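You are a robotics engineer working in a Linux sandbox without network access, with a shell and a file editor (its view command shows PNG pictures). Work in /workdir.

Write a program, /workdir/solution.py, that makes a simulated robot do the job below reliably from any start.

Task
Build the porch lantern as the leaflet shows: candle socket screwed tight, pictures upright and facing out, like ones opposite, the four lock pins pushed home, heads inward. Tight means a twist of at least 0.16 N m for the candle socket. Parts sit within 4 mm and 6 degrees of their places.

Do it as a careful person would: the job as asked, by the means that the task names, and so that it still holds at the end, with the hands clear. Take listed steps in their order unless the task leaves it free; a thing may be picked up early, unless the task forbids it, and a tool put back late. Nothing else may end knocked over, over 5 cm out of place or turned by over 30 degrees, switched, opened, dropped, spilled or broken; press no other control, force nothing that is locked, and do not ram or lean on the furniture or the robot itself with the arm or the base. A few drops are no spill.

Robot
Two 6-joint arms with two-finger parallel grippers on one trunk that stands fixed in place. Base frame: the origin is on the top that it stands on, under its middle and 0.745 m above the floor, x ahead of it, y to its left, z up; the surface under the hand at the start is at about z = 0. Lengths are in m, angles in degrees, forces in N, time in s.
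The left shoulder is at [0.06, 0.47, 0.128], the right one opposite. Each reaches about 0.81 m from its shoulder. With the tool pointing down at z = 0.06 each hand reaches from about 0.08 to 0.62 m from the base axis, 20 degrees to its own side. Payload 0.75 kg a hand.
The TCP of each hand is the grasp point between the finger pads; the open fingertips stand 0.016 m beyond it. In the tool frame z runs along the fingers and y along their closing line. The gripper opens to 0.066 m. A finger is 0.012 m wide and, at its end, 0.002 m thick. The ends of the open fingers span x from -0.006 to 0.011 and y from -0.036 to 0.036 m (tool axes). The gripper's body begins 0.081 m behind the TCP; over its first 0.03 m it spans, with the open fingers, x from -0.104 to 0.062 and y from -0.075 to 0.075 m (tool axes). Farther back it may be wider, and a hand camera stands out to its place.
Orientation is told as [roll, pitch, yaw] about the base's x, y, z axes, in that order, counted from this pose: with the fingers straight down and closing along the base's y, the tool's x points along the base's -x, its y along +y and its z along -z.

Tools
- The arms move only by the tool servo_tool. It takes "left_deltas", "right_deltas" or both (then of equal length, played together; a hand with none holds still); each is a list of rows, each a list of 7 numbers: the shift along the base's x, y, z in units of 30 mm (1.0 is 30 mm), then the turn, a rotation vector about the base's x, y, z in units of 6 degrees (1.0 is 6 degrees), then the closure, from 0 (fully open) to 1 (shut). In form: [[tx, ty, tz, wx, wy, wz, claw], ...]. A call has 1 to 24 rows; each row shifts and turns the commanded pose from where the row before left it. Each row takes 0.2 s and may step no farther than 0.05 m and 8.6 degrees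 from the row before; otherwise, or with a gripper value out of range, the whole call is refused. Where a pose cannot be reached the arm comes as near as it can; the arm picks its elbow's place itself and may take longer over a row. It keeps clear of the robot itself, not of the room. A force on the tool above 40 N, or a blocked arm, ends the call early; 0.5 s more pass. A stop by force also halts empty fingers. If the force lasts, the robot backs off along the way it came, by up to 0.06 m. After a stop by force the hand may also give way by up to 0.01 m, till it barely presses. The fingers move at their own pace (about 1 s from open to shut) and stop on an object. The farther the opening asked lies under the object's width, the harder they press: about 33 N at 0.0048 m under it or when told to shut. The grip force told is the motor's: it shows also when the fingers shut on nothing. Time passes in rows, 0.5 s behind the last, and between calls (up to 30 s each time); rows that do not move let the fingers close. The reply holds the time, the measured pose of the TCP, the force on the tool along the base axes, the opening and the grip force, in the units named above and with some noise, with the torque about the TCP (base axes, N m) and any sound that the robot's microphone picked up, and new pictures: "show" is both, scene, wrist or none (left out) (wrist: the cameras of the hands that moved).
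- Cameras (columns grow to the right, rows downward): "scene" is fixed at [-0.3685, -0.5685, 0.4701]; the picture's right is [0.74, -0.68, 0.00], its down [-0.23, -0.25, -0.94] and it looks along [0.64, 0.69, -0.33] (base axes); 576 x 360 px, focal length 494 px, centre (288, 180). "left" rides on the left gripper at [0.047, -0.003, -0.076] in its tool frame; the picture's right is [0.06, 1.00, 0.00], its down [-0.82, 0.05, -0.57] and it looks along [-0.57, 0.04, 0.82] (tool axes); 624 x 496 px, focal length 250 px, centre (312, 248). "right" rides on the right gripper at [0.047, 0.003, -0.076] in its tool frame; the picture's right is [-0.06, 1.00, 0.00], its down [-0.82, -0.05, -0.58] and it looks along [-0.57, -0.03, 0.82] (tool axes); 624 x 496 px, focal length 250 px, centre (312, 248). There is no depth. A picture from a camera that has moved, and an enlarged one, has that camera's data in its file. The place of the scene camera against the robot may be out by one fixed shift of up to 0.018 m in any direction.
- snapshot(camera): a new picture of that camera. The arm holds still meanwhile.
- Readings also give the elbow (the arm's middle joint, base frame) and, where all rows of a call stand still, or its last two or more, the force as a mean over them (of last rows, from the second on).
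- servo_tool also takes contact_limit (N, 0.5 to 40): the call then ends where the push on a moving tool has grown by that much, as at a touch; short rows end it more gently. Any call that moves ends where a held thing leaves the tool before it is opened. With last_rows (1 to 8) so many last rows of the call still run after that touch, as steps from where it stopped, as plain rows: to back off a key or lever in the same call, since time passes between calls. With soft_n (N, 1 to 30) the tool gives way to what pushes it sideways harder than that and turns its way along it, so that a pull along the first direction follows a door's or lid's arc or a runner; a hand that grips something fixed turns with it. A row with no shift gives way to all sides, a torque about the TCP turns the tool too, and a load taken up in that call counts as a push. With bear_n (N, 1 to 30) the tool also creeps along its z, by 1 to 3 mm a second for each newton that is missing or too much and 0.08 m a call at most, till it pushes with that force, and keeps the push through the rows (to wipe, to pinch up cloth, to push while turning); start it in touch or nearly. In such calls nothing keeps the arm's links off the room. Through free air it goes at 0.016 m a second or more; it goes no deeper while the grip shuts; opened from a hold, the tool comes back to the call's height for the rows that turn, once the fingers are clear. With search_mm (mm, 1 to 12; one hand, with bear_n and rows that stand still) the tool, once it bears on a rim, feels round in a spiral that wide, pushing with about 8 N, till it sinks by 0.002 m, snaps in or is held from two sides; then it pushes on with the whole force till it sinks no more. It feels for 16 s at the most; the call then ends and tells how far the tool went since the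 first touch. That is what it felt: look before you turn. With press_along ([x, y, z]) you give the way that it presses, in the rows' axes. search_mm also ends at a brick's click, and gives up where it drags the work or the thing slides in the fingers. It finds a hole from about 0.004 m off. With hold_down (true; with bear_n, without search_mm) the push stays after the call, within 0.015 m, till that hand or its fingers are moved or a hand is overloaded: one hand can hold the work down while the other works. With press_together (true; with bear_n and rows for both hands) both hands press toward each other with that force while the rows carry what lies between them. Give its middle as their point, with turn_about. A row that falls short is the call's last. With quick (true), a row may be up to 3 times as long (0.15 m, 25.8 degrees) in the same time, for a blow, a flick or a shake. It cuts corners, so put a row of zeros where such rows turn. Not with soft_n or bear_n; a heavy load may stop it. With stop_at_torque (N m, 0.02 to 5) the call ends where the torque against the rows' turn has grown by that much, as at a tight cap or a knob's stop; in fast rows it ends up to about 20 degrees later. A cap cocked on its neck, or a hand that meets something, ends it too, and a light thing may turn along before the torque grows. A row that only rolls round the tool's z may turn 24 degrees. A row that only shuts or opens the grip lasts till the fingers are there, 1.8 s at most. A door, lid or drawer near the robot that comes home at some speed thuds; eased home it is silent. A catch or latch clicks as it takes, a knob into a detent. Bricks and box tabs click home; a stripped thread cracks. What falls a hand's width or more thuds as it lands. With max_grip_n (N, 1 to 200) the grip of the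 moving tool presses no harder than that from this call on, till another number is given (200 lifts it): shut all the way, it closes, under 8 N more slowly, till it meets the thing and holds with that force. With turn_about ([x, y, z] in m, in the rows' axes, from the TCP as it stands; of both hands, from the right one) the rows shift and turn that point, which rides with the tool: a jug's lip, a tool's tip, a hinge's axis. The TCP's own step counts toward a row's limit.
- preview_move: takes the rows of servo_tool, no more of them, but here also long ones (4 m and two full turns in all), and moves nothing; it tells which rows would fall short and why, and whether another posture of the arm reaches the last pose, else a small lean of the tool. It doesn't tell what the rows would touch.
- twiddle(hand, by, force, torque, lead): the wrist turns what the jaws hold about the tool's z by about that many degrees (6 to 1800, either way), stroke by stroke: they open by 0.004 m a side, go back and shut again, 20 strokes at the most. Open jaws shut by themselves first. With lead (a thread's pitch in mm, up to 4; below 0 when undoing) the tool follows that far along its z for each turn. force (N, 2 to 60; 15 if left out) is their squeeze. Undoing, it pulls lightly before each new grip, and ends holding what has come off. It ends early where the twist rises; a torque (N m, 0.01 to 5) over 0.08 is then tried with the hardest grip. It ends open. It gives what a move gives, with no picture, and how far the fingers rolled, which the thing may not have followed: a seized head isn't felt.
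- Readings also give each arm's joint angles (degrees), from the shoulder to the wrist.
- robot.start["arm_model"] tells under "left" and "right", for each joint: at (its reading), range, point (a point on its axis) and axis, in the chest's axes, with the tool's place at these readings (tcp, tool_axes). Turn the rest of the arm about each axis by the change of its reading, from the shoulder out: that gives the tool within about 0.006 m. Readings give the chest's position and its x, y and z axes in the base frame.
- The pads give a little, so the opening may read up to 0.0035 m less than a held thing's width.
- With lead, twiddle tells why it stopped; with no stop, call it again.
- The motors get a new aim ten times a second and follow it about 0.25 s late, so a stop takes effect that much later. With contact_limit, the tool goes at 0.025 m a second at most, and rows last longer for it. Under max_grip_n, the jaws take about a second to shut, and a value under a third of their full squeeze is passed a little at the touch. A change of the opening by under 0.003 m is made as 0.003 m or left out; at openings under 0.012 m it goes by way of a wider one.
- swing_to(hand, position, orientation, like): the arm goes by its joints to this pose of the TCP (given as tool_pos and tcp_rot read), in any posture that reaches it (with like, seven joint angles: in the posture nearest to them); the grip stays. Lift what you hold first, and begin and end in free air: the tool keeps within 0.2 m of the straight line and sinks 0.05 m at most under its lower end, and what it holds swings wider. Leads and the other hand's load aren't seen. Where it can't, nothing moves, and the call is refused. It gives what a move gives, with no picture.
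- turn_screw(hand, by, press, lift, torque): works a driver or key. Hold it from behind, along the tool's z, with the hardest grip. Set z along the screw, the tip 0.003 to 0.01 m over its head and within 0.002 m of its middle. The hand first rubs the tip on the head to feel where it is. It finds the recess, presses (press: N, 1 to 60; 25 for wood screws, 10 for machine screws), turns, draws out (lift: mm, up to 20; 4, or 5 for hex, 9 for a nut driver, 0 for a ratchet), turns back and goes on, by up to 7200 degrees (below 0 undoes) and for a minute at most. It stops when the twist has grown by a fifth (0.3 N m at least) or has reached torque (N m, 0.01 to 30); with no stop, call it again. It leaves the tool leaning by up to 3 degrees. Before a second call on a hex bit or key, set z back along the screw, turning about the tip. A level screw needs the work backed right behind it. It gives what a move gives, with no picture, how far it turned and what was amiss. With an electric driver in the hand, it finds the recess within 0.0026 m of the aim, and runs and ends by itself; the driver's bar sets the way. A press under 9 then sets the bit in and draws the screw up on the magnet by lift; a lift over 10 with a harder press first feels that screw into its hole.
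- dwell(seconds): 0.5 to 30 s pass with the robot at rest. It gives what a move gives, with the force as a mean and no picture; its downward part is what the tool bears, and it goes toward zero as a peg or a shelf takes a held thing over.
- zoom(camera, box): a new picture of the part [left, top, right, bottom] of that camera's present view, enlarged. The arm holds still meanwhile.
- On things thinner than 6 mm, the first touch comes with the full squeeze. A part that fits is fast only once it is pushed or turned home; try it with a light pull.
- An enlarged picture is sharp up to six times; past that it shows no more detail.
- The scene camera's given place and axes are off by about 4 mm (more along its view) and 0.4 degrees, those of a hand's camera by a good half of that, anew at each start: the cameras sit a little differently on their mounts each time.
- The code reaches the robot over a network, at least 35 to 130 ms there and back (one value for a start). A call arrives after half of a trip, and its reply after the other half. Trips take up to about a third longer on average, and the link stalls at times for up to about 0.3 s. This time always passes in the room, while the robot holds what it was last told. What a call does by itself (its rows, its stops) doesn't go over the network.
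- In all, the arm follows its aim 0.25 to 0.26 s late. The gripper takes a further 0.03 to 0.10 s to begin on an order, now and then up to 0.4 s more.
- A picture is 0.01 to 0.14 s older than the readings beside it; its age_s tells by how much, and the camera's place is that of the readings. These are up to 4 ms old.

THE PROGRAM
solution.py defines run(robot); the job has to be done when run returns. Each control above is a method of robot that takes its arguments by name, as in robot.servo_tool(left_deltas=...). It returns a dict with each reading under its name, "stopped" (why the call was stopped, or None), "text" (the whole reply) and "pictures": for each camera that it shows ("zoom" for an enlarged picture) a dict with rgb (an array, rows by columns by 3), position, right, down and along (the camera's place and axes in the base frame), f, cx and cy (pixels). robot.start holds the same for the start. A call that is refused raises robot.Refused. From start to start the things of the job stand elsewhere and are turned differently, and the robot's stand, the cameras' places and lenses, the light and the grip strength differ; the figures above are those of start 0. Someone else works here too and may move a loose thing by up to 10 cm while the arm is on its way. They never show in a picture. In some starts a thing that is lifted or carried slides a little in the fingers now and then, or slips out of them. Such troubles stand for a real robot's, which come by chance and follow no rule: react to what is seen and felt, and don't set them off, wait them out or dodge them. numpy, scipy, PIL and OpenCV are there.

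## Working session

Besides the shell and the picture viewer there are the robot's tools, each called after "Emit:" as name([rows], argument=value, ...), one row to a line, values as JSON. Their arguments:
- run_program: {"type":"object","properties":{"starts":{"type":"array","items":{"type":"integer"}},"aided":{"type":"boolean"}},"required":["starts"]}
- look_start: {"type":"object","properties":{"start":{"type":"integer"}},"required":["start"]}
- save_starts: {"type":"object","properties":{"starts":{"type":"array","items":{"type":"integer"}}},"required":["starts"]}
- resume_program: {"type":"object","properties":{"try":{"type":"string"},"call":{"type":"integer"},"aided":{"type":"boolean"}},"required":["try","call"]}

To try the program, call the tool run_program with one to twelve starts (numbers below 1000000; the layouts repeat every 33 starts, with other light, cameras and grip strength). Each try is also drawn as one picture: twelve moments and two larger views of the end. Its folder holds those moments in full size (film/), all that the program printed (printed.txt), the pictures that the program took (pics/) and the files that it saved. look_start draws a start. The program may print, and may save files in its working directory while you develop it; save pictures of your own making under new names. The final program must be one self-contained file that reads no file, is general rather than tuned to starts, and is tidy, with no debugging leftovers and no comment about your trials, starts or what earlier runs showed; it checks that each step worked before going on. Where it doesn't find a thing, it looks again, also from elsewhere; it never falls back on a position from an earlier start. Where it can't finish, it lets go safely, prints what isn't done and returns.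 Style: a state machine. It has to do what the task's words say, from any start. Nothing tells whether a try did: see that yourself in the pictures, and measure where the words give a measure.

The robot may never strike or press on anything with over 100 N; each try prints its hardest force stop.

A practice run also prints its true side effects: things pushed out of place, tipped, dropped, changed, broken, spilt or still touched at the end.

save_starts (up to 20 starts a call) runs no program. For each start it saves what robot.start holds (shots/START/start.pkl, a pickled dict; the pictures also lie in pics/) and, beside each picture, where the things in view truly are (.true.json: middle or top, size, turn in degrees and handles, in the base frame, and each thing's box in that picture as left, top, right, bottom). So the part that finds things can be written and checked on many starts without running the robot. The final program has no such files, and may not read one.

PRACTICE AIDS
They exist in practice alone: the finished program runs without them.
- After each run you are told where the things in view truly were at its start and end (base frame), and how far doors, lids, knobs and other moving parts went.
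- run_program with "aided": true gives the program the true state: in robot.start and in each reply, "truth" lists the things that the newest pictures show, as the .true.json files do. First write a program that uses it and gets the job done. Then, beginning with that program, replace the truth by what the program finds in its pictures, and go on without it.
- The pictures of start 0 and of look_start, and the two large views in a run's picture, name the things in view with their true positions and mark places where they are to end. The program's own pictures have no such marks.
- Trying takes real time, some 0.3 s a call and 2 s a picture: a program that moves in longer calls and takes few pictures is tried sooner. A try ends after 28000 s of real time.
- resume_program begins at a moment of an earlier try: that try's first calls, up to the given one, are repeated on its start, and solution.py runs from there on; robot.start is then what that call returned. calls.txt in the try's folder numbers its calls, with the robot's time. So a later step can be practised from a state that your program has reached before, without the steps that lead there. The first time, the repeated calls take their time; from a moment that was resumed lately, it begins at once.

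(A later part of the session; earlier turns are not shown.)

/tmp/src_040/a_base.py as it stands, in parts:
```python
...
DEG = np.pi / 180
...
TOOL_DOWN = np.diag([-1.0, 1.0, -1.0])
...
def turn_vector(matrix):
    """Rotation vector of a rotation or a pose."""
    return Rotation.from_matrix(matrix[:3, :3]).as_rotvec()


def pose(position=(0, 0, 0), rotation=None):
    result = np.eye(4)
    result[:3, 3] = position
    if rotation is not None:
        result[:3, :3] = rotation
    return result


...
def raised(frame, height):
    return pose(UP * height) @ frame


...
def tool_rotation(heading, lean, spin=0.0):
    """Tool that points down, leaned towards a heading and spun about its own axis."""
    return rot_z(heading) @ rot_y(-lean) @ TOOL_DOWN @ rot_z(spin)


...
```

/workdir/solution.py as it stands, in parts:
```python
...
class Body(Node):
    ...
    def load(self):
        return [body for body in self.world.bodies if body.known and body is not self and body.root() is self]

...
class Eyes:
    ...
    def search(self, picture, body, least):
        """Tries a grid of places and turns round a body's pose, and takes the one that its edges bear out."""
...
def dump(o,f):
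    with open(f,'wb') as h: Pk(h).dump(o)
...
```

```bash
cd /workdir; cat src/a_base.py; sed -n 1,238p src/b_shapes.py
```

```text
"""Builds the porch lantern with two arms.

The program keeps one estimate of both arms' calibration and of the pose of every part, and
improves it by fitting edge models of the parts to each picture. A state machine works through
the leaflet; every state checks its result by sight and touch before the next one begins.
"""
import collections
import contextlib
import itertools

import cv2
import numpy as np
from scipy.sparse.csgraph import dijkstra
from scipy.spatial import ConvexHull
from scipy.spatial.transform import Rotation

MM = 0.001
DEG = np.pi / 180
UP = np.array([0.0, 0.0, 1.0])
TOOL_DOWN = np.diag([-1.0, 1.0, -1.0])
RANDOM = np.random.default_rng(0)
norm = np.linalg.norm


class StepFailed(Exception):
    """A step did not give the result that it was meant to give."""


class Refusal(StepFailed):
    """The robot did not take a call, and nothing moved."""


# ---------------------------------------------------------------- poses

def rot_x(angle):
    c, s = np.cos(angle), np.sin(angle)
    return np.array([[1, 0, 0], [0, c, -s], [0, s, c]])


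def rot_y(angle):
    c, s = np.cos(angle), np.sin(angle)
    return np.array([[c, 0, s], [0, 1, 0], [-s, 0, c]])


def rot_z(angle):
    c, s = np.cos(angle), np.sin(angle)
    return np.array([[c, -s, 0], [s, c, 0], [0, 0, 1]])


def turn(vector):
    """Rotation matrix of a rotation vector."""
    return cv2.Rodrigues(np.array(vector, float))[0]


def turn_vector(matrix):
    """Rotation vector of a rotation or a pose."""
    return Rotation.from_matrix(matrix[:3, :3]).as_rotvec()


def pose(position=(0, 0, 0), rotation=None):
    result = np.eye(4)
    result[:3, 3] = position
    if rotation is not None:
        result[:3, :3] = rotation
    return result


def inverse(frame):
    return pose(-frame[:3, :3].T @ frame[:3, 3], frame[:3, :3].T)


def apply(frame, points):
    return np.asarray(points) @ frame[:3, :3].T + frame[:3, 3]


def raised(frame, height):
    return pose(UP * height) @ frame


def small_pose(step):
    """Pose of a six-vector: a shift and a rotation vector."""
    return pose(step[:3], turn(step[3:]))


def difference(start, end):
    """Six-vector that leads from one pose to another, in the axes of the first."""
    between = inverse(start) @ end
    return np.r_[between[:3, 3], turn_vector(between)]


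def blend(start, end, share):
    return start @ small_pose(difference(start, end) * share)


def adjoint(frame):
    """Takes a small motion in a frame's own axes to the axes of its parent."""
    (x, y, z), rotation = frame[:3, 3], frame[:3, :3]
    result = np.zeros((6, 6))
    result[:3, :3] = result[3:, 3:] = rotation
    result[:3, 3:] = np.array([[0, -z, y], [z, 0, -x], [-y, x, 0]]) @ rotation
    return result


def shortened(vector, amount):
    return vector * max(0, 1 - amount / (norm(vector) + 1e-9))


def limited(vector, length):
    return vector - shortened(vector, length)


def spread(shift, angle):
    """Covariance of a pose from its standard deviations in mm and degrees."""
    return np.diag(np.r_[np.ones(3) * shift * MM, np.ones(3) * angle * DEG] ** 2)


def yaw_of(frame):
    return np.arctan2(frame[1, 0], frame[0, 0])


def tilt_of(frame):
    return np.arccos(np.clip(frame[2, 2], -1, 1))


def tool_rotation(heading, lean, spin=0.0):
    """Tool that points down, leaned towards a heading and spun about its own axis."""
    return rot_z(heading) @ rot_y(-lean) @ TOOL_DOWN @ rot_z(spin)


# ---------------------------------------------------------------- arm kinematics

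UPPER_ARM = np.array([0.06, 0.0, 0.3])
UPPER, CRANK = norm(UPPER_ARM), np.arctan2(UPPER_ARM[0], UPPER_ARM[2])
FOREARM = 0.3
HAND = 0.1997
STRETCH = 0.601
JOINT_LOW = np.array([-150, -100, 14, -168, 9, -168]) * DEG
JOINT_HIGH = np.array([150, 68, 152, 168, 125, 168]) * DEG
JOINT_STOPS = np.array([[-172, -103, 13, -174, 3, -174], [172, 69.8, 156, 174, 125.8, 174]]) * DEG


def links(joints):
    """Poses of the upper arm, the forearm and the tool, seen from the shoulder."""
    upper = rot_z(joints[0]) @ rot_y(joints[1])
    fore = upper @ rot_y(joints[2])
    hand = fore @ rot_z(joints[3]) @ rot_y(joints[4]) @ rot_z(joints[5])
    elbow = upper @ UPPER_ARM
    tool = elbow + fore[:, 2] * FOREARM + hand[:, 2] * HAND
    return pose(rotation=upper), pose(elbow, fore), pose(tool, hand)


def forward(joints):
    return links(joints)[2]


def joint_twists(joints):
    """The tool's motion about the shoulder for a unit turn of each joint."""
    upper, fore, tool = links(joints)
    wrist = tool[:3, 3] - HAND * tool[:3, 2]
    points = np.array([upper[:3, 3], upper[:3, 3], fore[:3, 3], wrist, wrist, wrist])
    axes = np.array([UP, upper[:3, 1], upper[:3, 1], fore[:3, 2],
                     fore[:3, :3] @ rot_z(joints[3])[:, 1], tool[:3, 2]])
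    return np.vstack([np.cross(points, axes).T, axes.T])


def solve_joints(tools):
    """Joint angles for tool poses seen from the shoulder; beyond reach the arm is stretched."""
    x, y, z = np.moveaxis(tools[..., :3, 3] - HAND * tools[..., :3, 2], -1, 0)
    cosine = (x * x + y * y + z * z - UPPER ** 2 - FOREARM ** 2) / (2 * UPPER * FOREARM)
    bend, waist = np.arccos(np.clip(cosine, -1, 1)), np.arctan2(y, x)
    slope = np.arctan2(np.hypot(x, y), z) - np.arctan2(FOREARM * np.sin(bend), UPPER + FOREARM * np.cos(bend))
    first, second, third = np.moveaxis(tools[..., :3, :3], (-2, -1), (0, 1))
    ahead, left = np.cos(waist) * first + np.sin(waist) * second, np.cos(waist) * second - np.sin(waist) * first
    c, s = np.cos(slope + bend), np.sin(slope + bend)
    down, outward = c * ahead - s * third, s * ahead + c * third
    return np.stack([waist, slope - CRANK, bend + CRANK, np.arctan2(left[2], down[2]),
                     np.arctan2(np.hypot(left[2], down[2]), outward[2]), np.arctan2(outward[1], -outward[0])], -1)


# ---------------------------------------------------------------- shapes (lengths in mm)

def rectangle(half_x, half_y, z, x=0.0, y=0.0):
    return np.array([(x + a * half_x, y + b * half_y, z)
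                     for a, b in ((-1, -1), (1, -1), (1, 1), (-1, 1))], float)


def circle(radius, z, corners=32):
    angles = np.arange(corners) * 2 * np.pi / corners
    return np.c_[radius * np.cos(angles), radius * np.sin(angles), np.full(corners, z)]


def box(half_x, half_y, low, high, x=0.0, y=0.0):
    return np.r_[rectangle(half_x, half_y, low, x, y), rectangle(half_x, half_y, high, x, y)]


def drum(radius, low, high):
    return np.r_[circle(radius, low, 12), circle(radius, high, 12)]


def outline(corners):
    return list(zip(corners, np.roll(corners, -1, axis=0)))


def uprights(corners):
    return list(zip(*np.split(corners, 2)))


def wires(corners):
    low, high = np.split(corners, 2)
    return outline(low) + outline(high) + uprights(corners)


def along(edges, spacing):
    """Points spread over line segments, with the index of the segment of each."""
    counts = np.maximum(np.round(spacing), 1).astype(int)
    index = np.repeat(np.arange(len(edges)), counts)
    share = (np.arange(len(index)) - (np.cumsum(counts) - counts)[index] + 0.5) / counts[index]
    return edges[index, 0] + (edges[index, 1] - edges[index, 0]) * share[:, None], index


class Shape:
    """Convex solids for collisions and sight lines, and the edges that show in a picture.

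    A solid is given by its corners, a tube by its radius and the heights of its ends. The `front` edges
    show only from well in front, that is from -y. The `plain` shape is the same one without its fine marks.
    """

    def __init__(self, solids, edges=(), tubes=(), symmetry=1, grain=6, front=(), plain=None):
        self.solids, self.symmetry, self.plain = solids, symmetry, plain or self
        self.edges, self.front = (np.array(lines, float).reshape(-1, 2, 3) * MM for lines in (edges, front))
        self.tubes = np.array(tubes, float).reshape(-1, 3) * MM
        self.corners = np.vstack(solids) * MM
        self.centre = (self.corners.min(0) + self.corners.max(0)) / 2
        self.half = self.corners.max(0) - self.centre
        self.radius = norm(self.corners - self.centre, axis=1).max()
        hulls = [ConvexHull(np.array(solid) * MM) for solid in solids]
        planes = [np.unique(hull.equations.round(7), axis=0) for hull in hulls]
        most = max(len(faces) for faces in planes)
        self.planes = np.array([np.resize(faces, (most, 4)) for faces in planes])
        sides = np.vstack([hull.points[hull.simplices[:, pair]]
                           for hull in hulls for pair in ([0, 1], [1, 2], [0, 2])])
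        points, _ = along(sides, norm(sides[:, 1] - sides[:, 0], axis=1) / (grain * MM / 2))
        faces = [np.array([(a, b, 1 - a - b) for a in shares for b in shares if a + b < 1]) @ triangle
                 for hull in hulls for triangle in hull.points[hull.simplices]
                 for shares in [np.arange(0.1, 1, min(0.02 / np.ptp(triangle, axis=0).max(), 1))]]
        points = np.vstack([self.corners, points, *faces])
        _, first = np.unique(np.round(points / (grain * MM)), axis=0, return_index=True)
        self.skin = points[np.union1d(first, np.arange(len(self.corners)))]

    def distance(self, points):
        """Lower bound of each point's distance from the shape; negative inside."""
        return (self.planes[..., :3] @ points.T + self.planes[..., 3:]).max(1).min(0)

    def blocks(self, points, eye, margin):
        """Which of the points the shape, grown by a margin, hides from an eye."""
        start = self.planes[..., :3] @ points.T + self.planes[..., 3:] - margin
        slope = self.planes[..., :3] @ (eye - points).T
        crossing = -start / np.where(np.abs(slope) < 1e-12, 1e-12, slope)
        enter = np.where(slope < 0, crossing, 0).max(1).clip(0)
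        leave = np.where(slope >= 0, crossing, 1).min(1).clip(None, 1)
        return (leave > enter).any(0)

    def contours(self, eye):
        """The edges, with the outlines of the tubes as an eye sees them."""
        lines = [self.edges, self.front] if -eye[1] > 0.2 * norm(eye - self.centre) else [self.edges]
        for radius, low, high in self.tubes:
            half = np.arccos(min(radius / max(np.hypot(eye[0], eye[1]), 1e-6), 1))
            for angle in np.arctan2(eye[1], eye[0]) + np.array([-half, half]):
                x, y = radius * np.cos(angle), radius * np.sin(angle)
                lines.append([[(x, y, low), (x, y, high)]])
        return np.concatenate(lines)


class Group:
    """Shapes that move as one and are fitted to a picture together; each has its pose in the group."""

    def __init__(self, members):
        self.members = [(where, inverse(where), shape) for where, shape in members]

    def blocks(self, points, eye, margin):
        return np.any([shape.blocks(apply(back, points), apply(back, eye), margin)
                       for _, back, shape in self.members], axis=0)

    def contours(self, eye):
        return np.concatenate([apply(where, shape.contours(apply(back, eye))) for where, back, shape in self.members])


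PITCH = 60
BASE_TOP = 34
STUD_TOP = 42
POST_FOOT = 22
POST_BODY = 140
POST_TOP = 171
FRAME_THICKNESS = 12
PANEL_HALF_WIDTH = 53
PANEL_HEIGHT = 139
SOCKET_HEIGHT = 30
SOCKET_FLOOR = 15
POST_PLACES = rectangle(32.5, 32.5, 31)
RACK_SLOTS = (-66, -22, 22, 66)
RACK_FLOOR = 8
CORNERS = ((-PITCH, -PITCH), (PITCH, -PITCH), (PITCH, PITCH), (-PITCH, PITCH))


def base_shape(half=80, low=10.5, mortise=6.9, stud=4):
    plate = box(half, half, low, BASE_TOP)
    edges = wires(plate) + outline(circle(stud - 1, STUD_TOP, 12))
    for x, y in CORNERS:
        edges += outline(rectangle(mortise, mortise, BASE_TOP, x, y))
    return Shape([plate, box(half - 6, half - 6, 0, low), drum(stud, BASE_TOP, STUD_TOP)], edges,
                 [(stud, BASE_TOP, STUD_TOP - 1)], 4)


def post_shape(half=10.85, body=POST_BODY, top=POST_TOP, foot=POST_FOOT, tenon=6, groove=3.3,
               bevel=1.5, hole=3, hole_low=12, hole_high=19):
    """Origin at the lower shoulder; grooves on the +x and +y faces, pin hole along x."""
    shaft = box(half, half, 0, body)
    head, heel = box(tenon, tenon, body, top - 2), box(tenon, tenon, 2 - foot, 0)
    edges = wires(shaft) + uprights(head) + uprights(heel)
    edges += outline(rectangle(tenon - bevel, tenon - bevel, top))
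    edges += outline(rectangle(tenon - bevel, tenon - bevel, -foot))
    marks = []
    for side in (-1, 1):
        marks += [((half, side * groove, 0), (half, side * groove, body)),
                  ((side * groove, half, 0), (side * groove, half, body))]
        window = rectangle((hole_high - hole_low) / 2, hole, side * tenon,
                           body + (hole_low + hole_high) / 2)
        marks += outline(window[:, ::-1])
    solids = [shaft] + [np.r_[block, rectangle(tenon - bevel, tenon - bevel, z)]
                        for block, z in ((head, top), (heel, -foot))]
    return Shape(solids, edges + marks, grain=5, plain=Shape(solids, edges))


def panel_shape(half=PANEL_HALF_WIDTH, thick=2.5, height=PANEL_HEIGHT, stile=8.9, rail=9.7):
    """Origin in the middle of the lower edge; the picture and the lattice over it face -y."""
    slab, left, right = box(half, thick, 0, height), stile - half, half - stile
    front = [((x, -thick, rail), (x, -thick, height - rail)) for x in (left, -34, -32, 32, 34, right)]
    front += [((left, -thick, z), (right, -thick, z))
              for z in (rail, 23, 25, 33, 35, 104, 106, 114, 116, height - rail)]
    return Shape([slab], wires(slab), front=front, plain=Shape([slab], wires(slab)))


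def frame_shape(half=76, thick=FRAME_THICKNESS, hole=6.6, window=46, bar=12, bow=22, top=44):
    """Origin in the middle of the underside; the handle runs along x."""
    edges = wires(box(half, half, 0, thick))
    for x, y in CORNERS:
        edges += outline(rectangle(hole, hole, thick, x, y))
    for side in (-1, 1):
        edges += outline(rectangle(window, (window - bar) / 2, thick, y=side * (window + bar) / 2))
    handle = [box(bow + 3, 3, top - 6, top)] + [box(3, 3, thick, top, x) for x in (-bow, bow)]
    rim, middle = (half - window) / 2, (half + window) / 2
    bars = [box(half, bar, 0, thick)] + [box(half, rim, 0, thick, y=y) for y in (-middle, middle)]
    bars += [box(rim, half, 0, thick, x) for x in (-middle, middle)]
    return Shape(bars + handle, edges, symmetry=2)


def socket_shape(radius=21, lip=19, bore=17.75, sunk=28.8, neck=12.2, low=13):
    edges = outline(circle(radius, SOCKET_HEIGHT)) + outline(circle(lip, SOCKET_HEIGHT))
    edges += outline(circle(bore, sunk)) + outline(circle(radius, low)) + outline(circle(neck, 0, 24))
    return Shape([drum(radius, low, sunk), drum(neck, 0, low)], edges,
                 [(radius, low, SOCKET_HEIGHT), (neck, 0, low)], 0)


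def candle_shape(radius=17, low=1.5, high=51.5, rim=15.9, top=53):
    edges = outline(circle(radius, low)) + outline(circle(rim, top))
    body = np.r_[drum(radius, low, high), circle(rim, top, 12), circle(rim, 0, 12)]
    return Shape([body, drum(3.5, top, 73)], edges, [(radius, low, high), (3.5, 56, 64)], 0)


def pin_shape(back=13.8, half=5.9, height=15.9, shank=2.7, high=6, taper=22, tip=1.6, tip_low=1,
              tip_high=4.2):
    """Origin on the ground under the front of the head; the tip points along +x."""
    head = box(back / 2, half, 0, height, -back / 2)
    stem = box(taper / 2, shank, 0, high, taper / 2)
    point = np.array([(26, -tip, tip_low), (26, tip, tip_low), (26, -tip, tip_high), (26, tip, tip_high)])
    edges = wires(head) + [stem[pair] for pair in ([0, 1], [3, 2], [4, 5], [7, 6])]
    edges += list(zip(stem[[1, 2, 5, 6]], point)) + outline(point[[0, 1, 3, 2]])
    return Shape([head, np.r_[stem, point]], edges, grain=4)


def holder_shape(half_x, half_y, height, symmetry, holes):
    block = box(half_x, half_y, 0, height)
    return Shape([block], wires(block) + [edge for hole in holes for edge in outline(hole)],
                 symmetry=symmetry, grain=8)


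def on_leaflet(across, up):
    """Points of the leaflet, which leans back from the middle of its lower edge."""
    return np.array([(v * np.sin(30.5 * DEG), u, v * np.cos(30.5 * DEG)) for v in up for u in across])


def leaflet_shape(half=212, height=306):
    sheet = on_leaflet((-half, half), (0, height))
    return Shape([np.r_[sheet, sheet + (4, 0, 0)]], outline(sheet[[0, 1, 3, 2]]), grain=20)


BASE, POST, PANEL, FRAME = base_shape(), post_shape(), panel_shape(), frame_shape()
SOCKET, CANDLE, PIN, LEAFLET = socket_shape(), candle_shape(), pin_shape(), leaflet_shape()
POST_HOLDER = holder_shape(56, 56, 31, 4, [rectangle(6.6, 6.6, 31, x, y) for x, y, _ in POST_PLACES])
LANTERN = Shape([box(80, 80, 0, BASE_TOP + POST_TOP)], grain=10)
PANEL_HOLDER = holder_shape(62, 82, 26, 2, [rectangle(54, 3.1, 26, y=y) for y in RACK_SLOTS])

FINGER = Shape([np.r_[rectangle(6, 1, 16, 2.5, 1), rectangle(29, 12, -45, 2.5, 15),
                      rectangle(29, 12.5, -58, 2.5, 16), rectangle(22, 12, -78, 2.5, 16)]], grain=5)
PALM = Shape([box(30, 76, -108, -77), box(30, 24, -140, -84, -87), box(22, 14, -96, -70, 44),
              box(50, 30, -135, -85, -15), drum(55, -178, -130), drum(42, -235, -178)], grain=12)
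FOREARM_LINK = Shape([box(28, 32, -30, 300)], grain=20)
UPPER_LINK = Shape([np.r_[box(30, 40, -30, 300), box(30, 40, 270, 330, 60)]], grain=25)
PEDESTAL = Shape([drum(75, -128, -45), drum(68, -45, 30), box(75, 55, -128, -55, -125)], grain=15)
TRUNK = Shape([drum(48, 0, 50), drum(41, 0, 600) @ rot_y(25 * DEG) + (0, 0, 50)], grain=20)


def finger_poses(opening):
    """The two fingers in the tool's frame; one is the mirror image of the other."""
    return [pose((0, side * opening / 2, 0), np.diag([1.0, side, 1.0])) for side in (1, -1)]
```

```bash
cd /workdir; grep -n "robot's body\|FAILED\|PLAN" runs/040_start425/log.txt | tail -50 | cut -c1-260; grep -l "robot's body" runs/0*/log.txt runs/0*/calls.txt 2>/dev/null | head -30
```

```text
104:[125 p52 240s] PLAN 0.9 candle left grip32 lean0 [ 1.  2. 51.] -> [120.  80.   0.] short0 6s
129:[166 p57 293s] PLAN 1.1 base left grip137 lean8 [ 1. -1. 53.] -> [339.  38.  -0.] short0 2s
141:[203 p59 336s] FAILED drag the base slipped out of the left hand
157:[214 p61 360s] PLAN 1.1 base left grip13 lean0 [ 2.  1. 52.] -> [348.  43.  -0.] short0 2s
177:[258 p64 410s] PLAN 2.0 socket right grip1 lean8 [-1.  0. 33.] -> [120.   0.   0.] short0 3s
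203:[304 p69 470s] PLAN 1.0 socket left grip75 lean0 [ 0.  0. 33.] -> [348.  44.  34.] short0 2s
272:[445 p81 685s] FAILED grasp the fingers did not get round the socket
313:[533 p85 799s] PLAN 0.9 candle left grip32 lean0 [ 1.  2. 51.] -> [348.  43.  50.] short0 24s
422:[611 p98 941s] PLAN 1.1 post2 left grip108 lean24 [  0.   2. 136.] -> [359. -41.  34.] short0 4s
476:[665 p106 1010s] PLAN 1.0 post3 left grip72 lean16 [  0.  -0. 136.] -> [432.  54.  34.] short0 2s
530:[722 p114 1083s] PLAN 0.9 post0 left grip68 lean0 [ -2.   0. 136.] -> [263.  33.  34.] short0 3s
584:[784 p122 1168s] PLAN 0.9 post1 left grip68 lean0 [ -2.   0. 136.] -> [337. 128.  34.] short0 2s
644:[854 p132 1265s] PLAN 1.3 frame left grip16 lean24 [ 2. -0. 21.] -> [348.  44. 174.] short0 1s
645:[854 p132 1265s] PLAN 1.2 frame left grip1 lean8 [ 1.  0. 20.] -> [348.  44. 174.] short0 0s
647:[854 p132 1265s] PLAN 4.6 panel3 right grip187 lean30 [ 50.  -0. 140.] -> [180.   0. 100.] short0 THEN panel3 left grip146 lean-40 [-25.   0. 138.] -> None short0 5s
680:[912 p141 1355s] PLAN 2.6 panel3 left grip146 lean-40 [-25.   0. 138.] -> [311.  -4.  34.] short40 4s
737:[991 p159 1457s] PLAN 6.2 panel0 right grip89 lean0 [-37.   0. 142.] -> [ 180. -120.  100.] short0 THEN panel0 left grip157 lean72 [ 43.  -0. 137.] -> None short0 5s
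773:[1049 p168 1551s] PLAN 4.0 panel0 left grip157 lean72 [ 43.  -0. 137.] -> [385.  91.  34.] short56 5s
822:[1120 p179 1632s] PLAN 3.3 panel1 right grip116 lean48 [  6.  -0. 141.] -> [300.  80.  34.] short40 9s
888:[1218 p197 1768s] PLAN 6.1 panel2 right grip86 lean0 [ -2.   0. 142.] -> [ 180. -120.  100.] short0 THEN panel2 left grip200 lean75 [56. -0. 70.] -> None short0 4s
924:[1276 p206 1858s] PLAN 4.5 panel2 left grip200 lean75 [56. -0. 70.] -> [180.   0. 100.] short0 THEN panel2 right grip30 lean48 [ -6.   0. 141.] -> None short0 4s
944:[1305 p211 1902s] PLAN 2.3 panel2 right grip30 lean48 [ -6.   0. 141.] -> [395.   7.  34.] short40 1s
992:[1370 p222 1977s] PLAN 1.2 frame left grip1 lean8 [ 1.  0. 20.] -> [348.  44. 174.] short0 0s
1063:[1439 p240 2059s] PLAN 2.6 pin0 left grip55 lean24 [-7. -2. 26.] -> [361. -37. 186.] short17 3s
1141:[1531 p258 2180s] PLAN 2.1 pin1 left grip4 lean16 [-8.  0. 21.] -> [428.  57. 186.] short12 3s
1208:[1618 p271 2300s] PLAN 2.6 pin2 left grip30 lean16 [-7. -0. 21.] -> [269.  28. 186.] short12 4s
1285:[1718 p288 2457s] PLAN 3.1 pin3 left grip64 lean-40 [-7.  8. 22.] -> [334. 123. 186.] short17 3s
1294:[1728 p290 2478s] ["left hand out of reach, approached as far as the arm can: row 1 (row 1: the arm would meet the robot's body; short by 0.004 m and 0.0 degrees)"]
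1297:[1735 p290 2484s] FAILED grasp the fingers did not get round the pin
1300:[1737 p290 2486s] PLAN 3.9 pin3 left grip63 lean-32 [-7.  7. 23.] -> [334. 123. 186.] short17 4s
1306:[1743 p291 2496s] ["left hand out of reach, approached as far as the arm can: row 3 (row 3: the arm would meet the robot's body; short by 0.006 m and 0.0 degrees)"]
1308:[1744 p291 2496s] FAILED approach the left arm was stopped on its way: out of reach
1311:[1746 p291 2498s] PLAN 4.0 pin3 left grip63 lean-32 [-7.  7. 23.] -> [334. 123. 186.] short17 4s
1317:[1752 p292 2508s] ["left hand out of reach, approached as far as the arm can: row 3 (row 3: the arm would meet the robot's body; short by 0.003 m and 0.0 degrees)"]
1319:[1753 p292 2508s] FAILED approach the left arm was stopped on its way: out of reach
1322:[1755 p292 2510s] PLAN 4.4 pin3 left grip22 lean-32 [-0.  0. 19.] -> [334. 123. 186.] short17 4s
1328:[1761 p293 2522s] ["left hand out of reach, approached as far as the arm can: row 3 (row 3: the arm would meet the robot's body; short by 0.007 m and 0.0 degrees)"]
1330:[1762 p293 2523s] FAILED approach the left arm was stopped on its way: out of reach
1333:[1764 p293 2525s] PLAN 4.7 pin3 left grip22 lean-32 [-0.  0. 19.] -> [334. 123. 186.] short17 5s
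1339:[1770 p294 2535s] ["left hand out of reach, approached as far as the arm can: row 3 (row 3: the arm would meet the robot's body; short by 0.01 m and 0.0 degrees)"]
1341:[1771 p294 2536s] FAILED approach the left arm was stopped on its way: out of reach
1344:[1773 p294 2538s] PLAN 4.5 pin3 left grip22 lean-32 [-0.  0. 19.] -> [334. 123. 186.] short17 4s
1350:[1779 p295 2548s] ["left hand out of reach, approached as far as the arm can: row 3 (row 3: the arm would meet the robot's body; short by 0.015 m and 0.0 degrees)"]
1352:[1780 p295 2549s] FAILED approach the left arm was stopped on its way: out of reach
1355:[1782 p295 2550s] PLAN 3.8 pin3 left grip63 lean-32 [-7.  7. 23.] -> [334. 123. 186.] short17 4s
1361:[1788 p296 2562s] ["left hand out of reach, approached as far as the arm can: row 3 (row 3: the arm would meet the robot's body; short by 0.007 m and 0.0 degrees)"]
1363:[1789 p296 2563s] FAILED approach the left arm was stopped on its way: out of reach
1366:[1791 p296 2565s] PLAN 4.2 pin3 left grip63 lean-32 [-7.  7. 23.] -> [334. 123. 186.] short17 4s
1372:[1797 p297 2575s] ["left hand out of reach, approached as far as the arm can: row 3 (row 3: the arm would meet the robot's body; short by 0.005 m and 0.0 degrees)"]
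1374:[1798 p297 2576s] FAILED approach the left arm was stopped on its way: out of reach
runs/034_start4/log.txt
runs/034_start6/log.txt
runs/034_start9/log.txt
runs/036_start64/log.txt
runs/039_start356/log.txt
runs/039_start357/log.txt
runs/040_start425/log.txt
```

```bash
cd /workdir; cp solution.py /tmp/solution_040.py; cat src/a_base.py > solution.py; cat >> solution.py <<'EOF'

def run(robot):
    import pickle, re
    s = robot.start
    cur = pose(s['left_tool_pos'], Rotation.from_euler('xyz', s['left_tcp_rot'], degrees=True).as_matrix() @ TOOL_DOWN)
    out = []
    def rows_for(poses, closure):
        rows, last = [], cur
        for p in poses:
            rows.append([float(v) for v in (*(p[:3, 3] - last[:3, 3]) / 0.03, *turn_vector(p[:3, :3] @ last[:3, :3].T) / (6 * DEG), closure)])
            last = p
        return rows
    robot.servo_tool(left_deltas=[[0, 0, 0, 0, 0, 0, 0.58]] * 4)
    n = 0
    for az in (-41, 0, -85):
      for z in ((0.02, 0.045, 0.09) if az == -41 else (0.02,)):
        for head in (0, 90, -90):
          for lean in ((-40, -24, -8, 0, 16, 40) if head == 0 else (24,)):
            for spin in (0, 60, 120, -60, -120):
                rot = tool_rotation((az + head) * DEG, lean * DEG, spin * DEG)
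                radii = np.r_[0.23, np.arange(0.19, 0.075, -0.006)]
                poses = [pose((0.06 + r * np.cos(az * DEG), 0.47 + r * np.sin(az * DEG), z), rot) for r in radii]
                poses = [raised(poses[0], 0.1)] + poses
                try:
                    text = robot.preview_move(left_deltas=rows_for(poses, 0.58))['text']
                except robot.Refused as e:
                    text = 'REFUSED ' + str(e)
                out.append((az, z, head, lean, spin, text))
                if n < 3: print(text[:900])
                n += 1
    pickle.dump(out, open('probe.pkl', 'wb'))
EOF
```

```text
(no output)
```

Emit:
run_program(starts=[29])

```text
start 29: the program ran to its end; ended at 15 s after 201 calls; force stops 0; side effects: none; picture: runs/041_start29/film.png
truly, at the start (base frame, m): lantern base middle [0.446, 0.048, 0.021], turned -128.0 degrees; battery candle middle [0.221, 0.004, 0.037], turned -156.0 degrees; grooved post middle [0.362, 0.288, 0.105], turned -90.0 degrees; lock pin middle [0.268, 0.313, 0.008], turned 13.0 degrees; grooved post middle [0.427, 0.287, 0.105], turned 0.0 degrees; lock pin middle [0.156, 0.386, 0.008], turned 95.0 degrees; grooved post middle [0.362, 0.222, 0.105], turned -90.0 degrees; lock pin middle [0.233, 0.137, 0.008], turned -115.0 degrees; grooved post middle [0.427, 0.222, 0.105], turned 0.0 degrees; lock pin middle [0.538, 0.224, 0.008], turned -9.0 degrees; maple panel middle [0.435, -0.189, 0.078], turned -96.0 degrees; pine panel middle [0.471, -0.193, 0.078], turned -96.0 degrees; maple panel middle [0.566, -0.202, 0.078], turned -96.0 degrees; pine panel middle [0.515, -0.197, 0.078], turned -96.0 degrees; lantern frame middle [0.492, 0.431, 0.022], turned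 -45.0 degrees; candle socket middle [0.297, -0.182, 0.015], turned -121.0 degrees
truly, at the end (base frame, m): lantern base middle [0.446, 0.048, 0.021], turned -128.0 degrees; battery candle middle [0.221, 0.004, 0.037], turned -156.0 degrees; grooved post middle [0.362, 0.288, 0.105], turned -90.0 degrees; lock pin middle [0.268, 0.313, 0.008], turned 13.0 degrees; grooved post middle [0.427, 0.287, 0.105], turned 0.0 degrees; lock pin middle [0.156, 0.386, 0.008], turned 95.0 degrees; grooved post middle [0.362, 0.222, 0.105], turned -90.0 degrees; lock pin middle [0.233, 0.137, 0.008], turned -115.0 degrees; grooved post middle [0.427, 0.222, 0.105], turned 0.0 degrees; lock pin middle [0.538, 0.224, 0.008], turned -9.0 degrees; maple panel middle [0.435, -0.189, 0.078], turned -96.0 degrees; pine panel middle [0.471, -0.193, 0.078], turned -96.0 degrees; maple panel middle [0.566, -0.202, 0.078], turned -96.0 degrees; pine panel middle [0.515, -0.197, 0.078], turned -96.0 degrees; lantern frame middle [0.492, 0.431, 0.022], turned -45.0 degrees; candle socket middle [0.297, -0.182, 0.015], turned -121.0 degrees
left hand would fall short: row 15, 16, 17, 18, 19, 20, 21, 22 (row 15: the arm would meet the robot's body; short by 0.007 m and 0.0 degrees; no clear posture reaches the last pose from here)
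left hand would fall short: row 13, 14, 15, 16, 17, 18, 19, 20, 21, 22 (row 13: the arm would meet the robot's body; short by 0.009 m and 0.0 degrees; no clear posture reaches the last pose from here)
left hand would fall short: row 13, 14, 15, 16, 17, 18, 19, 20, 21, 22 (row 13: the arm would meet the robot's body; short by 0.007 m and 0.0 degrees; no clear posture reaches the last pose from here)
```

```bash
cd /workdir; cp /tmp/solution_040.py solution.py; cat > /tmp/pr.py <<'EOF'
import pickle,re,numpy as np
out=pickle.load(open('/workdir/runs/041_start29/probe.pkl','rb'))
radii=np.r_[0.23,0.23,np.arange(0.19,0.075,-0.006)]
tab={}
for az,z,head,lean,spin,t in out:
    m=re.search(r"\(row (\d+): ([^;]*); short by ([\d.]+) m and ([\d.]+)",t)
    if not m: s='ok' if 'REFUSED' not in t else 'REF'
    else:
        k=int(m.group(1)); s='%d%s'%(round(1000*(radii[k-1])), 'B' if 'body' in m.group(2) else '?')+'(%d)'%(1000*float(m.group(3)))
        if 'body' not in m.group(2): s+=m.group(2)[:14]
    tab.setdefault((az,z,head,lean),[]).append(s)
for k,v in tab.items(): print(k,v)
EOF
python /tmp/pr.py
```

```text
(-41, 0.02, 0, -40) ['118B(7)', '130B(9)', '130B(7)', '130B(9)', '130B(6)']
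(-41, 0.02, 0, -24) ['118B(8)', '136B(6)', '136B(6)', '136B(7)', '136B(6)']
(-41, 0.02, 0, -8) ['130B(6)', '154B(4)', '148B(8)', '154B(4)', '154B(4)']
(-41, 0.02, 0, 0) ['136B(9)', '160B(6)', '160B(4)', '160B(6)', '160B(6)']
(-41, 0.02, 0, 16) ['190B(5)', '190B(14)', '190B(16)', '190B(18)', '190B(14)']
(-41, 0.02, 0, 40) ["230?(19)the arm can't ", '230B(28)', '230B(32)', '230B(36)', '230B(34)']
(-41, 0.02, 90, 24) ['154B(6)', '154B(8)', '142B(5)', '230?(4)joint 6 at its', '230?(63)joint 6 at its']
(-41, 0.02, -90, 24) ['154B(3)', '230?(9)joint 6 at its', '154B(6)', '154B(8)', '148B(6)']
(-41, 0.045, 0, -40) ['130B(4)', '136B(6)', '136B(4)', '136B(6)', '136B(3)']
(-41, 0.045, 0, -24) ['124B(8)', '136B(5)', '136B(5)', '136B(6)', '136B(5)']
(-41, 0.045, 0, -8) ['124B(5)', '142B(9)', '142B(8)', '148B(4)', '142B(9)']
(-41, 0.045, 0, 0) ['130B(4)', '148B(9)', '154B(4)', '154B(4)', '154B(4)']
(-41, 0.045, 0, 16) ['142B(5)', '172B(4)', '166B(7)', '172B(4)', '172B(3)']
(-41, 0.045, 0, 40) ['190B(30)', '230B(5)', '230B(8)', '230B(11)', '230B(9)']
(-41, 0.045, 90, 24) ['148B(5)', '142B(7)', '142B(4)', '230?(99)joint 6 at its', '230?(58)joint 6 at its']
(-41, 0.045, -90, 24) ['148B(4)', '230?(12)joint 6 at its', '142B(5)', '142B(5)', '148B(5)']
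(-41, 0.09, 0, -40) ['118B(7)', '118B(4)', '112B(6)', '112B(7)', '112B(7)']
(-41, 0.09, 0, -24) ['124B(4)', '112B(4)', '118B(9)', '106B(8)', '118B(8)']
(-41, 0.09, 0, -8) ['124B(4)', '130B(7)', '130B(5)', '130B(8)', '130B(4)']
(-41, 0.09, 0, 0) ['118B(8)', '130B(6)', '130B(4)', '130B(6)', '124B(8)']
(-41, 0.09, 0, 16) ['118B(4)', '130B(5)', '124B(8)', '130B(5)', '124B(7)']
(-41, 0.09, 0, 40) ['148B(3)', '160B(6)', '154B(7)', '160B(4)', '160B(6)']
(-41, 0.09, 90, 24) ['130B(4)', '124B(6)', '130B(3)', '230?(51)joint 6 at its', '230?(51)joint 6 at its']
(-41, 0.09, -90, 24) ['130B(5)', '230?(15)joint 6 at its', '106B(7)', '118B(8)', '130B(5)']
(0, 0.02, 0, -40) ['112B(9)', '124B(5)', '124B(5)', '124B(5)', '118B(8)']
(0, 0.02, 0, -24) ['118B(4)', '124B(9)', '124B(8)', '124B(9)', '124B(8)']
(0, 0.02, 0, -8) ['130B(3)', '142B(8)', '142B(4)', '142B(7)', '142B(7)']
(0, 0.02, 0, 0) ['136B(4)', '154B(3)', '148B(6)', '148B(7)', '148B(8)']
(0, 0.02, 0, 16) ['184B(4)', '190B(10)', '190B(14)', '190B(15)', '190B(12)']
(0, 0.02, 0, 40) ["230?(19)the arm can't ", "230?(16)the arm can't ", '230B(33)', "230?(17)the arm can't ", "230?(25)the arm can't "]
(0, 0.02, 90, 24) ['142B(9)', '148B(8)', '148B(5)', '230?(5)joint 6 at its', '142B(7)']
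(0, 0.02, -90, 24) ['166B(6)', '230?(92)joint 6 at its', '142B(8)', '154B(5)', '148B(8)']
(-85, 0.02, 0, -40) ['112B(8)', '124B(4)', '230?(108)joint 6 at its', '124B(4)', '118B(9)']
(-85, 0.02, 0, -24) ['112B(8)', '124B(8)', '230?(104)joint 6 at its', '130B(4)', '124B(8)']
(-85, 0.02, 0, -8) ['124B(7)', '142B(4)', '230?(96)joint 6 at its', '142B(8)', '142B(5)']
(-85, 0.02, 0, 0) ['130B(9)', '148B(5)', '230?(90)joint 6 at its', '148B(9)', '148B(7)']
(-85, 0.02, 0, 16) ['184B(5)', '190B(11)', '230?(74)joint 6 at its', '190B(4)', '190B(14)']
(-85, 0.02, 0, 40) ["230?(17)the arm can't ", "230?(18)the arm can't ", '230?(39)joint 6 at its', '190B(30)', "230?(25)the arm can't "]
(-85, 0.02, 90, 24) ['178B(5)', '148B(8)', '148B(4)', '230?(6)joint 6 at its', '230?(87)joint 6 at its']
(-85, 0.02, -90, 24) ['142B(4)', '230?(17)joint 6 at its', '142B(7)', '142B(8)', '142B(4)']
```

```bash
cd /workdir; for r in 039_start352 040_start424 039_start357 039_start358 040_start403 039_start356; do echo == $r; grep -n "robot's body\|FAILED\|PLAN.* pin" runs/$r/log.txt | cut -c1-200; done; cat dev/sim.py | head -120; cat dev/truth.py | head -40
```

```text
== 039_start352
972:[1287 p217 2001s] PLAN 2.4 pin0 left grip8 lean32 [-11.   0.  22.] -> [398.   4. 186.] short12 3s
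1050:[1383 p236 2145s] PLAN 2.7 pin2 left grip75 lean-24 [-7. -6. 24.] -> [283.  17. 186.] short17 3s
1130:[1485 p256 2311s] PLAN 2.4 pin3 left grip6 lean24 [-9.  0. 22.] -> [411. 117. 186.] short12 2s
1193:[1565 p268 2423s] PLAN 3.8 pin1 left grip69 lean32 [-7.  3. 26.] -> [297. 131. 186.] short17 4s
== 040_start424
911:[1189 p199 1759s] PLAN 2.4 pin0 left grip56 lean32 [-7. -3. 26.] -> [384.  22. 186.] short17 3s
989:[1285 p217 1896s] PLAN 2.3 pin1 left grip18 lean-16 [-2.  0. 20.] -> [270.  15. 187.] short12 4s
1065:[1384 p235 2043s] PLAN 2.5 pin2 left grip7 lean24 [-12.   0.  22.] -> [377. 136. 186.] short0 4s
1114:[1449 p246 2124s] FAILED verify the pin stands 4 mm out
1136:[1477 p249 2167s] PLAN 3.4 pin3 left grip48 lean-32 [-15.   0.  19.] -> [120. 240.   0.] short0 4s
1161:[1519 p254 2231s] PLAN 2.0 pin3 left grip2 lean8 [-6.  0. 21.] -> [263. 130. 186.] short12 4s
== 039_start357
81:[106 p38 215s] FAILED study_finds what seemed to be the pin is none
97:[121 p42 254s] FAILED study_finds what seemed to be the pin is none
110:[133 p44 280s] ["left hand out of reach, approached as far as the arm can: row 6 (row 6: the arm would meet the robot's body; short by 0.007 m and 3.0 degrees)"]
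112:[134 p44 281s] FAILED study_finds the left arm was stopped on its way: out of reach
116:[138 p44 288s] ["left hand out of reach, approached as far as the arm can: row 17 (row 17: the arm would meet the robot's body; short by 0.003 m and 4.0 degrees)"]
118:[139 p44 289s] FAILED study_finds the left arm was stopped on its way: out of reach
916:[1215 p194 1886s] PLAN 3.5 pin2 left grip64 lean-40 [-7.  8. 22.] -> [360. 480.   0.] short0 3s
942:[1257 p199 1954s] PLAN 2.1 pin2 left grip26 lean0 [-10.   0.  20.] -> [360.  85. 186.] short12 2s
1017:[1349 p217 2091s] PLAN 2.3 pin0 left grip68 lean24 [-7.  2. 26.] -> [380. 198. 186.] short17 3s
1086:[1432 p233 2211s] PLAN 2.7 pin1 left grip22 lean-32 [-0.  0. 19.] -> [247. 105. 186.] short17 3s
1150:[1513 p245 2344s] PLAN 2.9 pin3 left grip30 lean16 [-7. -0. 21.] -> [267. 217. 186.] short12 4s
== 039_start358
65:[91 p36 183s] FAILED study_finds what seemed to be the pin is none
90:[114 p44 228s] FAILED study_finds what seemed to be the pin is none
565:[149 p53 367s] FAILED seek the post holder was not found again
1014:[166 p56 494s] FAILED seek the post holder was not found again
1463:[183 p59 621s] FAILED seek the post holder was not found again
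1912:[200 p62 748s] FAILED seek the post holder was not found again
2361:[217 p65 877s] FAILED seek the post holder was not found again
2810:[233 p68 995s] FAILED seek the post holder was not found again
== 040_start403
929:[1242 p201 1889s] PLAN 2.4 pin3 left grip48 lean-32 [-15.   0.  19.] -> [409. -10. 186.] short12 3s
1011:[1351 p220 2060s] PLAN 2.4 pin0 left grip54 lean16 [-7. -0. 25.] -> [295.   3. 186.] short17 4s
1084:[1447 p236 2203s] PLAN 2.4 pin2 left grip68 lean24 [-7.  2. 26.] -> [422. 103. 186.] short17 3s
1159:[1537 p253 2332s] PLAN 2.5 pin1 left grip61 lean-16 [-7.  5. 24.] -> [309. 117. 186.] short17 4s
== 039_start356
92:[124 p49 271s] ["left hand out of reach, approached as far as the arm can: row 24 (row 24: the arm would meet the robot's body; short by 0.006 m and 6.0 degrees)"]
94:[125 p49 272s] FAILED study_finds the left arm was stopped on its way: out of reach
98:[129 p49 279s] ["left hand out of reach, approached as far as the arm can: row 16 (row 16: the arm would meet the robot's body; short by 0.003 m and 6.0 degrees)"]
100:[130 p49 280s] FAILED study_finds the left arm was stopped on its way: out of reach
975:[1300 p221 2042s] PLAN 2.4 pin2 left grip46 lean-24 [-14.   0.  20.] -> [429.  48. 186.] short12 3s
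1048:[1393 p237 2180s] PLAN 2.2 pin3 left grip53 lean8 [-7.  1. 25.] -> [315.  36. 186.] short17 5s
1061:[1417 p239 2217s] FAILED grasp the fingers did not close on the pin
1064:[1419 p239 2219s] PLAN 2.5 pin0 left grip54 lean16 [-7. -0. 25.] -> [315.  36. 186.] short17 4s
1138:[1524 p256 2376s] PLAN 2.1 pin3 left grip4 lean16 [-8.  0. 21.] -> [417. 161. 186.] short12 3s
1145:[1530 p258 2390s] FAILED approach the pin is not where it was
1165:[1540 p261 2406s] PLAN 2.9 pin1 left grip63 lean-32 [-7.  7. 23.] -> [417. 161. 186.] short17 3s
1237:[1632 p276 2551s] FAILED choose no grip brings the pin to its place
1257:[1642 p279 2575s] FAILED choose no grip brings the pin to its place
1276:[1651 p282 2594s] FAILED choose no grip brings the pin to its place
1295:[1660 p285 2612s] FAILED choose no grip brings the pin to its place
1314:[1669 p288 2631s] FAILED choose no grip brings the pin to its place
1333:[1678 p291 2650s] FAILED choose no grip brings the pin to its place
1352:[1688 p294 2673s] FAILED choose no grip brings the pin to its place
1371:[1697 p297 2692s] FAILED choose no grip brings the pin to its place
"""Offline run of planner, routes and views with ideal sensing. usage: sim.py "list of starts" [v]"""
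import sys,os,glob,pickle,time,traceback,resource
os.chdir('/workdir');sys.path.insert(0,'/workdir/dev')
from truth import things
SRC=os.environ.get('SRC','/workdir/src')
exec(''.join(open(f).read() for f in sorted(glob.glob(SRC+'/*.py'))),globals())
cv2.setNumThreads(1)
VERB=len(sys.argv)>2;S=spread(.3,.1);PLAY=PLAY*0;OUT=[];Z={}
def note(*a):
    OUT.append(' '.join(map(str,a)))
    if VERB: print(*a,flush=True)
def nm(b): return b.name.replace(' ','')+(str([x for x in b.world.bodies if x.name==b.name].index(b)) if b.name in('post','panel','pin') else '')
class FakeRobot:
    Refused=KeyError
    def __init__(s,k): s.start=pickle.load(open(f'/workdir/shots/{k%33}/start.pkl','rb'))
def call(s,name,**k):
    job=Z['job'];Z['n']+=1
    for a in s.world.arms:
        if a.name+'_deltas' in k:
            a.set_joints(solve_joints(a.command));o=(1-a.closure)*WIDEST
            if a.closure==1:
                o=a.grip.width-1.2*MM if a.held else PINCHED-1.2*MM if isinstance(job.move.grip,Pinch) else job.move.grip.width-1.2*MM
            a.opening=o;a.force=np.zeros(3)
            if job.move and not Z.get('travel'):
                c=Room(a,[job.move.body]+([job.base] if job.move.body in(job.socket,) else []),slack=4*MM).clearance(a.joints)
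                if c<-1.5*MM and c>-1 and not isinstance(job.move.grip,Pinch) and Z.get('hit')!=(job.state,job.rounds): Z['hit']=(job.state,job.rounds);note(f'HIT{c*1e3:.0f}@{job.state}')
                if (np.minimum(a.joints-JOINT_STOPS[0],JOINT_STOPS[1]-a.joints)<1e-3).any() and Z.get('lim')!=(job.state,job.rounds): Z['lim']=(job.state,job.rounds);note(f'LIMIT@{job.state}')
    st=None
    if 'stop_at_torque' in k:
        Z['strokes']+=1;st='torque' if Z['strokes']>3 else None
    return dict(stopped=st,text='')
Link.call=call
_travel=travel
def travel(a,j):
    Z['travel']=1
    try: _travel(a,j)
    finally: Z['travel']=0
def look(s,cam,watched,points=None,margin=0):
    s.picture=cam.lens;cam.lens.camera=cam;return list(watched)
Eyes.look=look
def orient(s,b): b.votes[0]+=1;return False
if not hasattr(Body,"doubt_among"): Body.doubt_among=lambda s,t:0
Eyes.orient=orient
def identify(s,p):
    cam=s.picture.camera;w=Z['front'][p][1]
    if s.in_view(cam,cam.pose(),apply(w,OVER_MOTIF)).mean()>.3: p.put(p.parent,w,S,IN_RACK);p.kind,p.shape=Z['front'][p][0],PANEL
Eyes.identify=identify
_aim=Eyes.aim
def aim(s,arm,points,skip=(),*a,**k):
    _aim(s,arm,points,skip,*a,**k);v=s.in_view(arm.camera,arm.camera.pose(),points,skip).mean();d=norm(arm.camera.pose()[:3,3]-points.mean(0))
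    if v<.25 and Z['job'].state!='study_panels' or d>.5: note(f"BLIND{v:.2f}/{d:.2f}@{Z['job'].state}")
Eyes.aim=aim
def doubt(s,b):
    a=RANDOM.uniform(0,7);return np.array([np.cos(a),np.sin(a),0])*s.play*(.8 if Z['job'].state=='align' and RANDOM.random()<.5 else .3)
Seat.doubt=doubt;Seat.depth_doubt=lambda s,b:.5*MM
Job.tighten=lambda s,e:True
_ap=Job.approach
def approach(s):
    m=s.move;note(f"{nm(m.body)}:{m.arm.name[0]}{m.grip.lean}"+'k'*(m.grip.skew>0)+(f"s{m.short*1e3:.0f}" if m.short else '')+'P'*isinstance(m.grip,Pinch)+('>' if m.then else 'T' if m.seat and not m.seat.parent else ''));return _ap(s)
Job.approach=approach
def setup(k):
    global RANDOM
    RANDOM=np.random.default_rng(k);job=Job(FakeRobot(k));Z.clear();Z.update(job=job,n=0,strokes=0,front={})
    K={'lantern base':'base','battery candle':'candle','grooved post':'post','lock pin':'pin','maple panel':'panel','pine panel':'panel','lantern frame':'frame','candle socket':'socket','panel holder':'panel holder','post holder':'post holder'}
    flip=RANDOM.integers(2)
    for t in things(k%33):
        n=K.get(t['name']);b=next((b for b in job.world.bodies if b.name==n and not b.known),None)
        if b is None: continue
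        c=np.array(t['centre']);c[2]=t['foot_top_z'][0]
        b.put(None,pose(c,rot_z(t['yaw']*DEG+np.pi*(n=='pin')))@pose({'post':(0,0,.022),'pin':(-.006,0,0)}.get(n,(0,0,0))),S,SHOVED)
        b.sunk={'post':.022,'panel':.018}.get(n,0)
        if n=='panel': Z['front'][b]=(t['name'].split()[0],b.pose()@pose(rotation=rot_z(np.pi*flip)))
    for h,P in((job.holder,job.posts),(job.rack,job.panels)):
        P=[p for p in P if p.known]
        if not h.known and len(P)==4: h.put(None,pose(np.mean([p.pose()[:3,3] for p in P],0)*(1,1,0),P[0].pose()[:3,:3]),S,SHOVED)
        if len(P)<4: return None
        for p in P: p.put(h,p.pose(),S,IN_HOLDER);p.doubt_among(QUARTERS if h is job.holder and "QUARTERS" in globals() else [])
    job.leaflet.put(None,pose((max(.56,max(b.corners()[:,0].max() for b in job.world.bodies if b.known and -.14<b.middle()[1]<.3)+.045),.08,0)),S)
    for a in job.world.arms:
        a.linkage.offsets=RANDOM.normal(0,[1,.7,.7,3,2,3])*DEG;a.shoulder.local=a.nominal@pose(RANDOM.normal(0,.004,3))
        j=np.array([-25*a.side,-42,108,0,80,0])*DEG;a.set_joints(j);a.command=forward(j)
    for b in job.world.bodies:
        if not b.known:
            sp=free_spots(Room(job.left,job.world.arms),b.shape.radius);b.put(None,pose(sp[RANDOM.integers(len(sp))],rot_z(RANDOM.uniform(0,7))),S,SHOVED);note('?'+nm(b))
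    job.passed|={'calibrate','survey','posts'};job.state='choose';job.finds=[job.frame,*job.pins]
    return job
def simulate(job):
    while job.state:
        try:
            if job.state=='survey': note('SURVEY');break
            job.state=getattr(job,job.state)()
        except (StepFailed,ValueError) as e:
            note(f'<<{job.state}: {e}>>');job.setbacks+=1;job.state='recover' if job.setbacks<MOST_SETBACKS else 'give_up'
print_=print
if __name__=='__main__':
  for k in eval(sys.argv[1]):
    OUT.clear();t=time.process_time();job=setup(k)
    if job is None: print_(k,'incomplete truth',flush=True);continue
    print=lambda *a,**k: print_(*a,**k) if VERB else None
    try: simulate(job)
    except Exception: note(traceback.format_exc()[-600:])
    print_(k,'OK' if all(b.fast for b in job.parts) else 'FAIL',' '.join(OUT),f"| {Z['n']} calls {time.process_time()-t:.0f}s {resource.getrusage(0).ru_maxrss/1e3:.0f}MB",flush=True)
import json,numpy as np
def things(s):
    th={}
    for c in ('scene','left','right'):
        for t in json.load(open(f'/workdir/shots/{s}/pics/000_{c}.true.json'))['things']: th[(t['name'],tuple(t['centre']))]=t
    return list(th.values())
```

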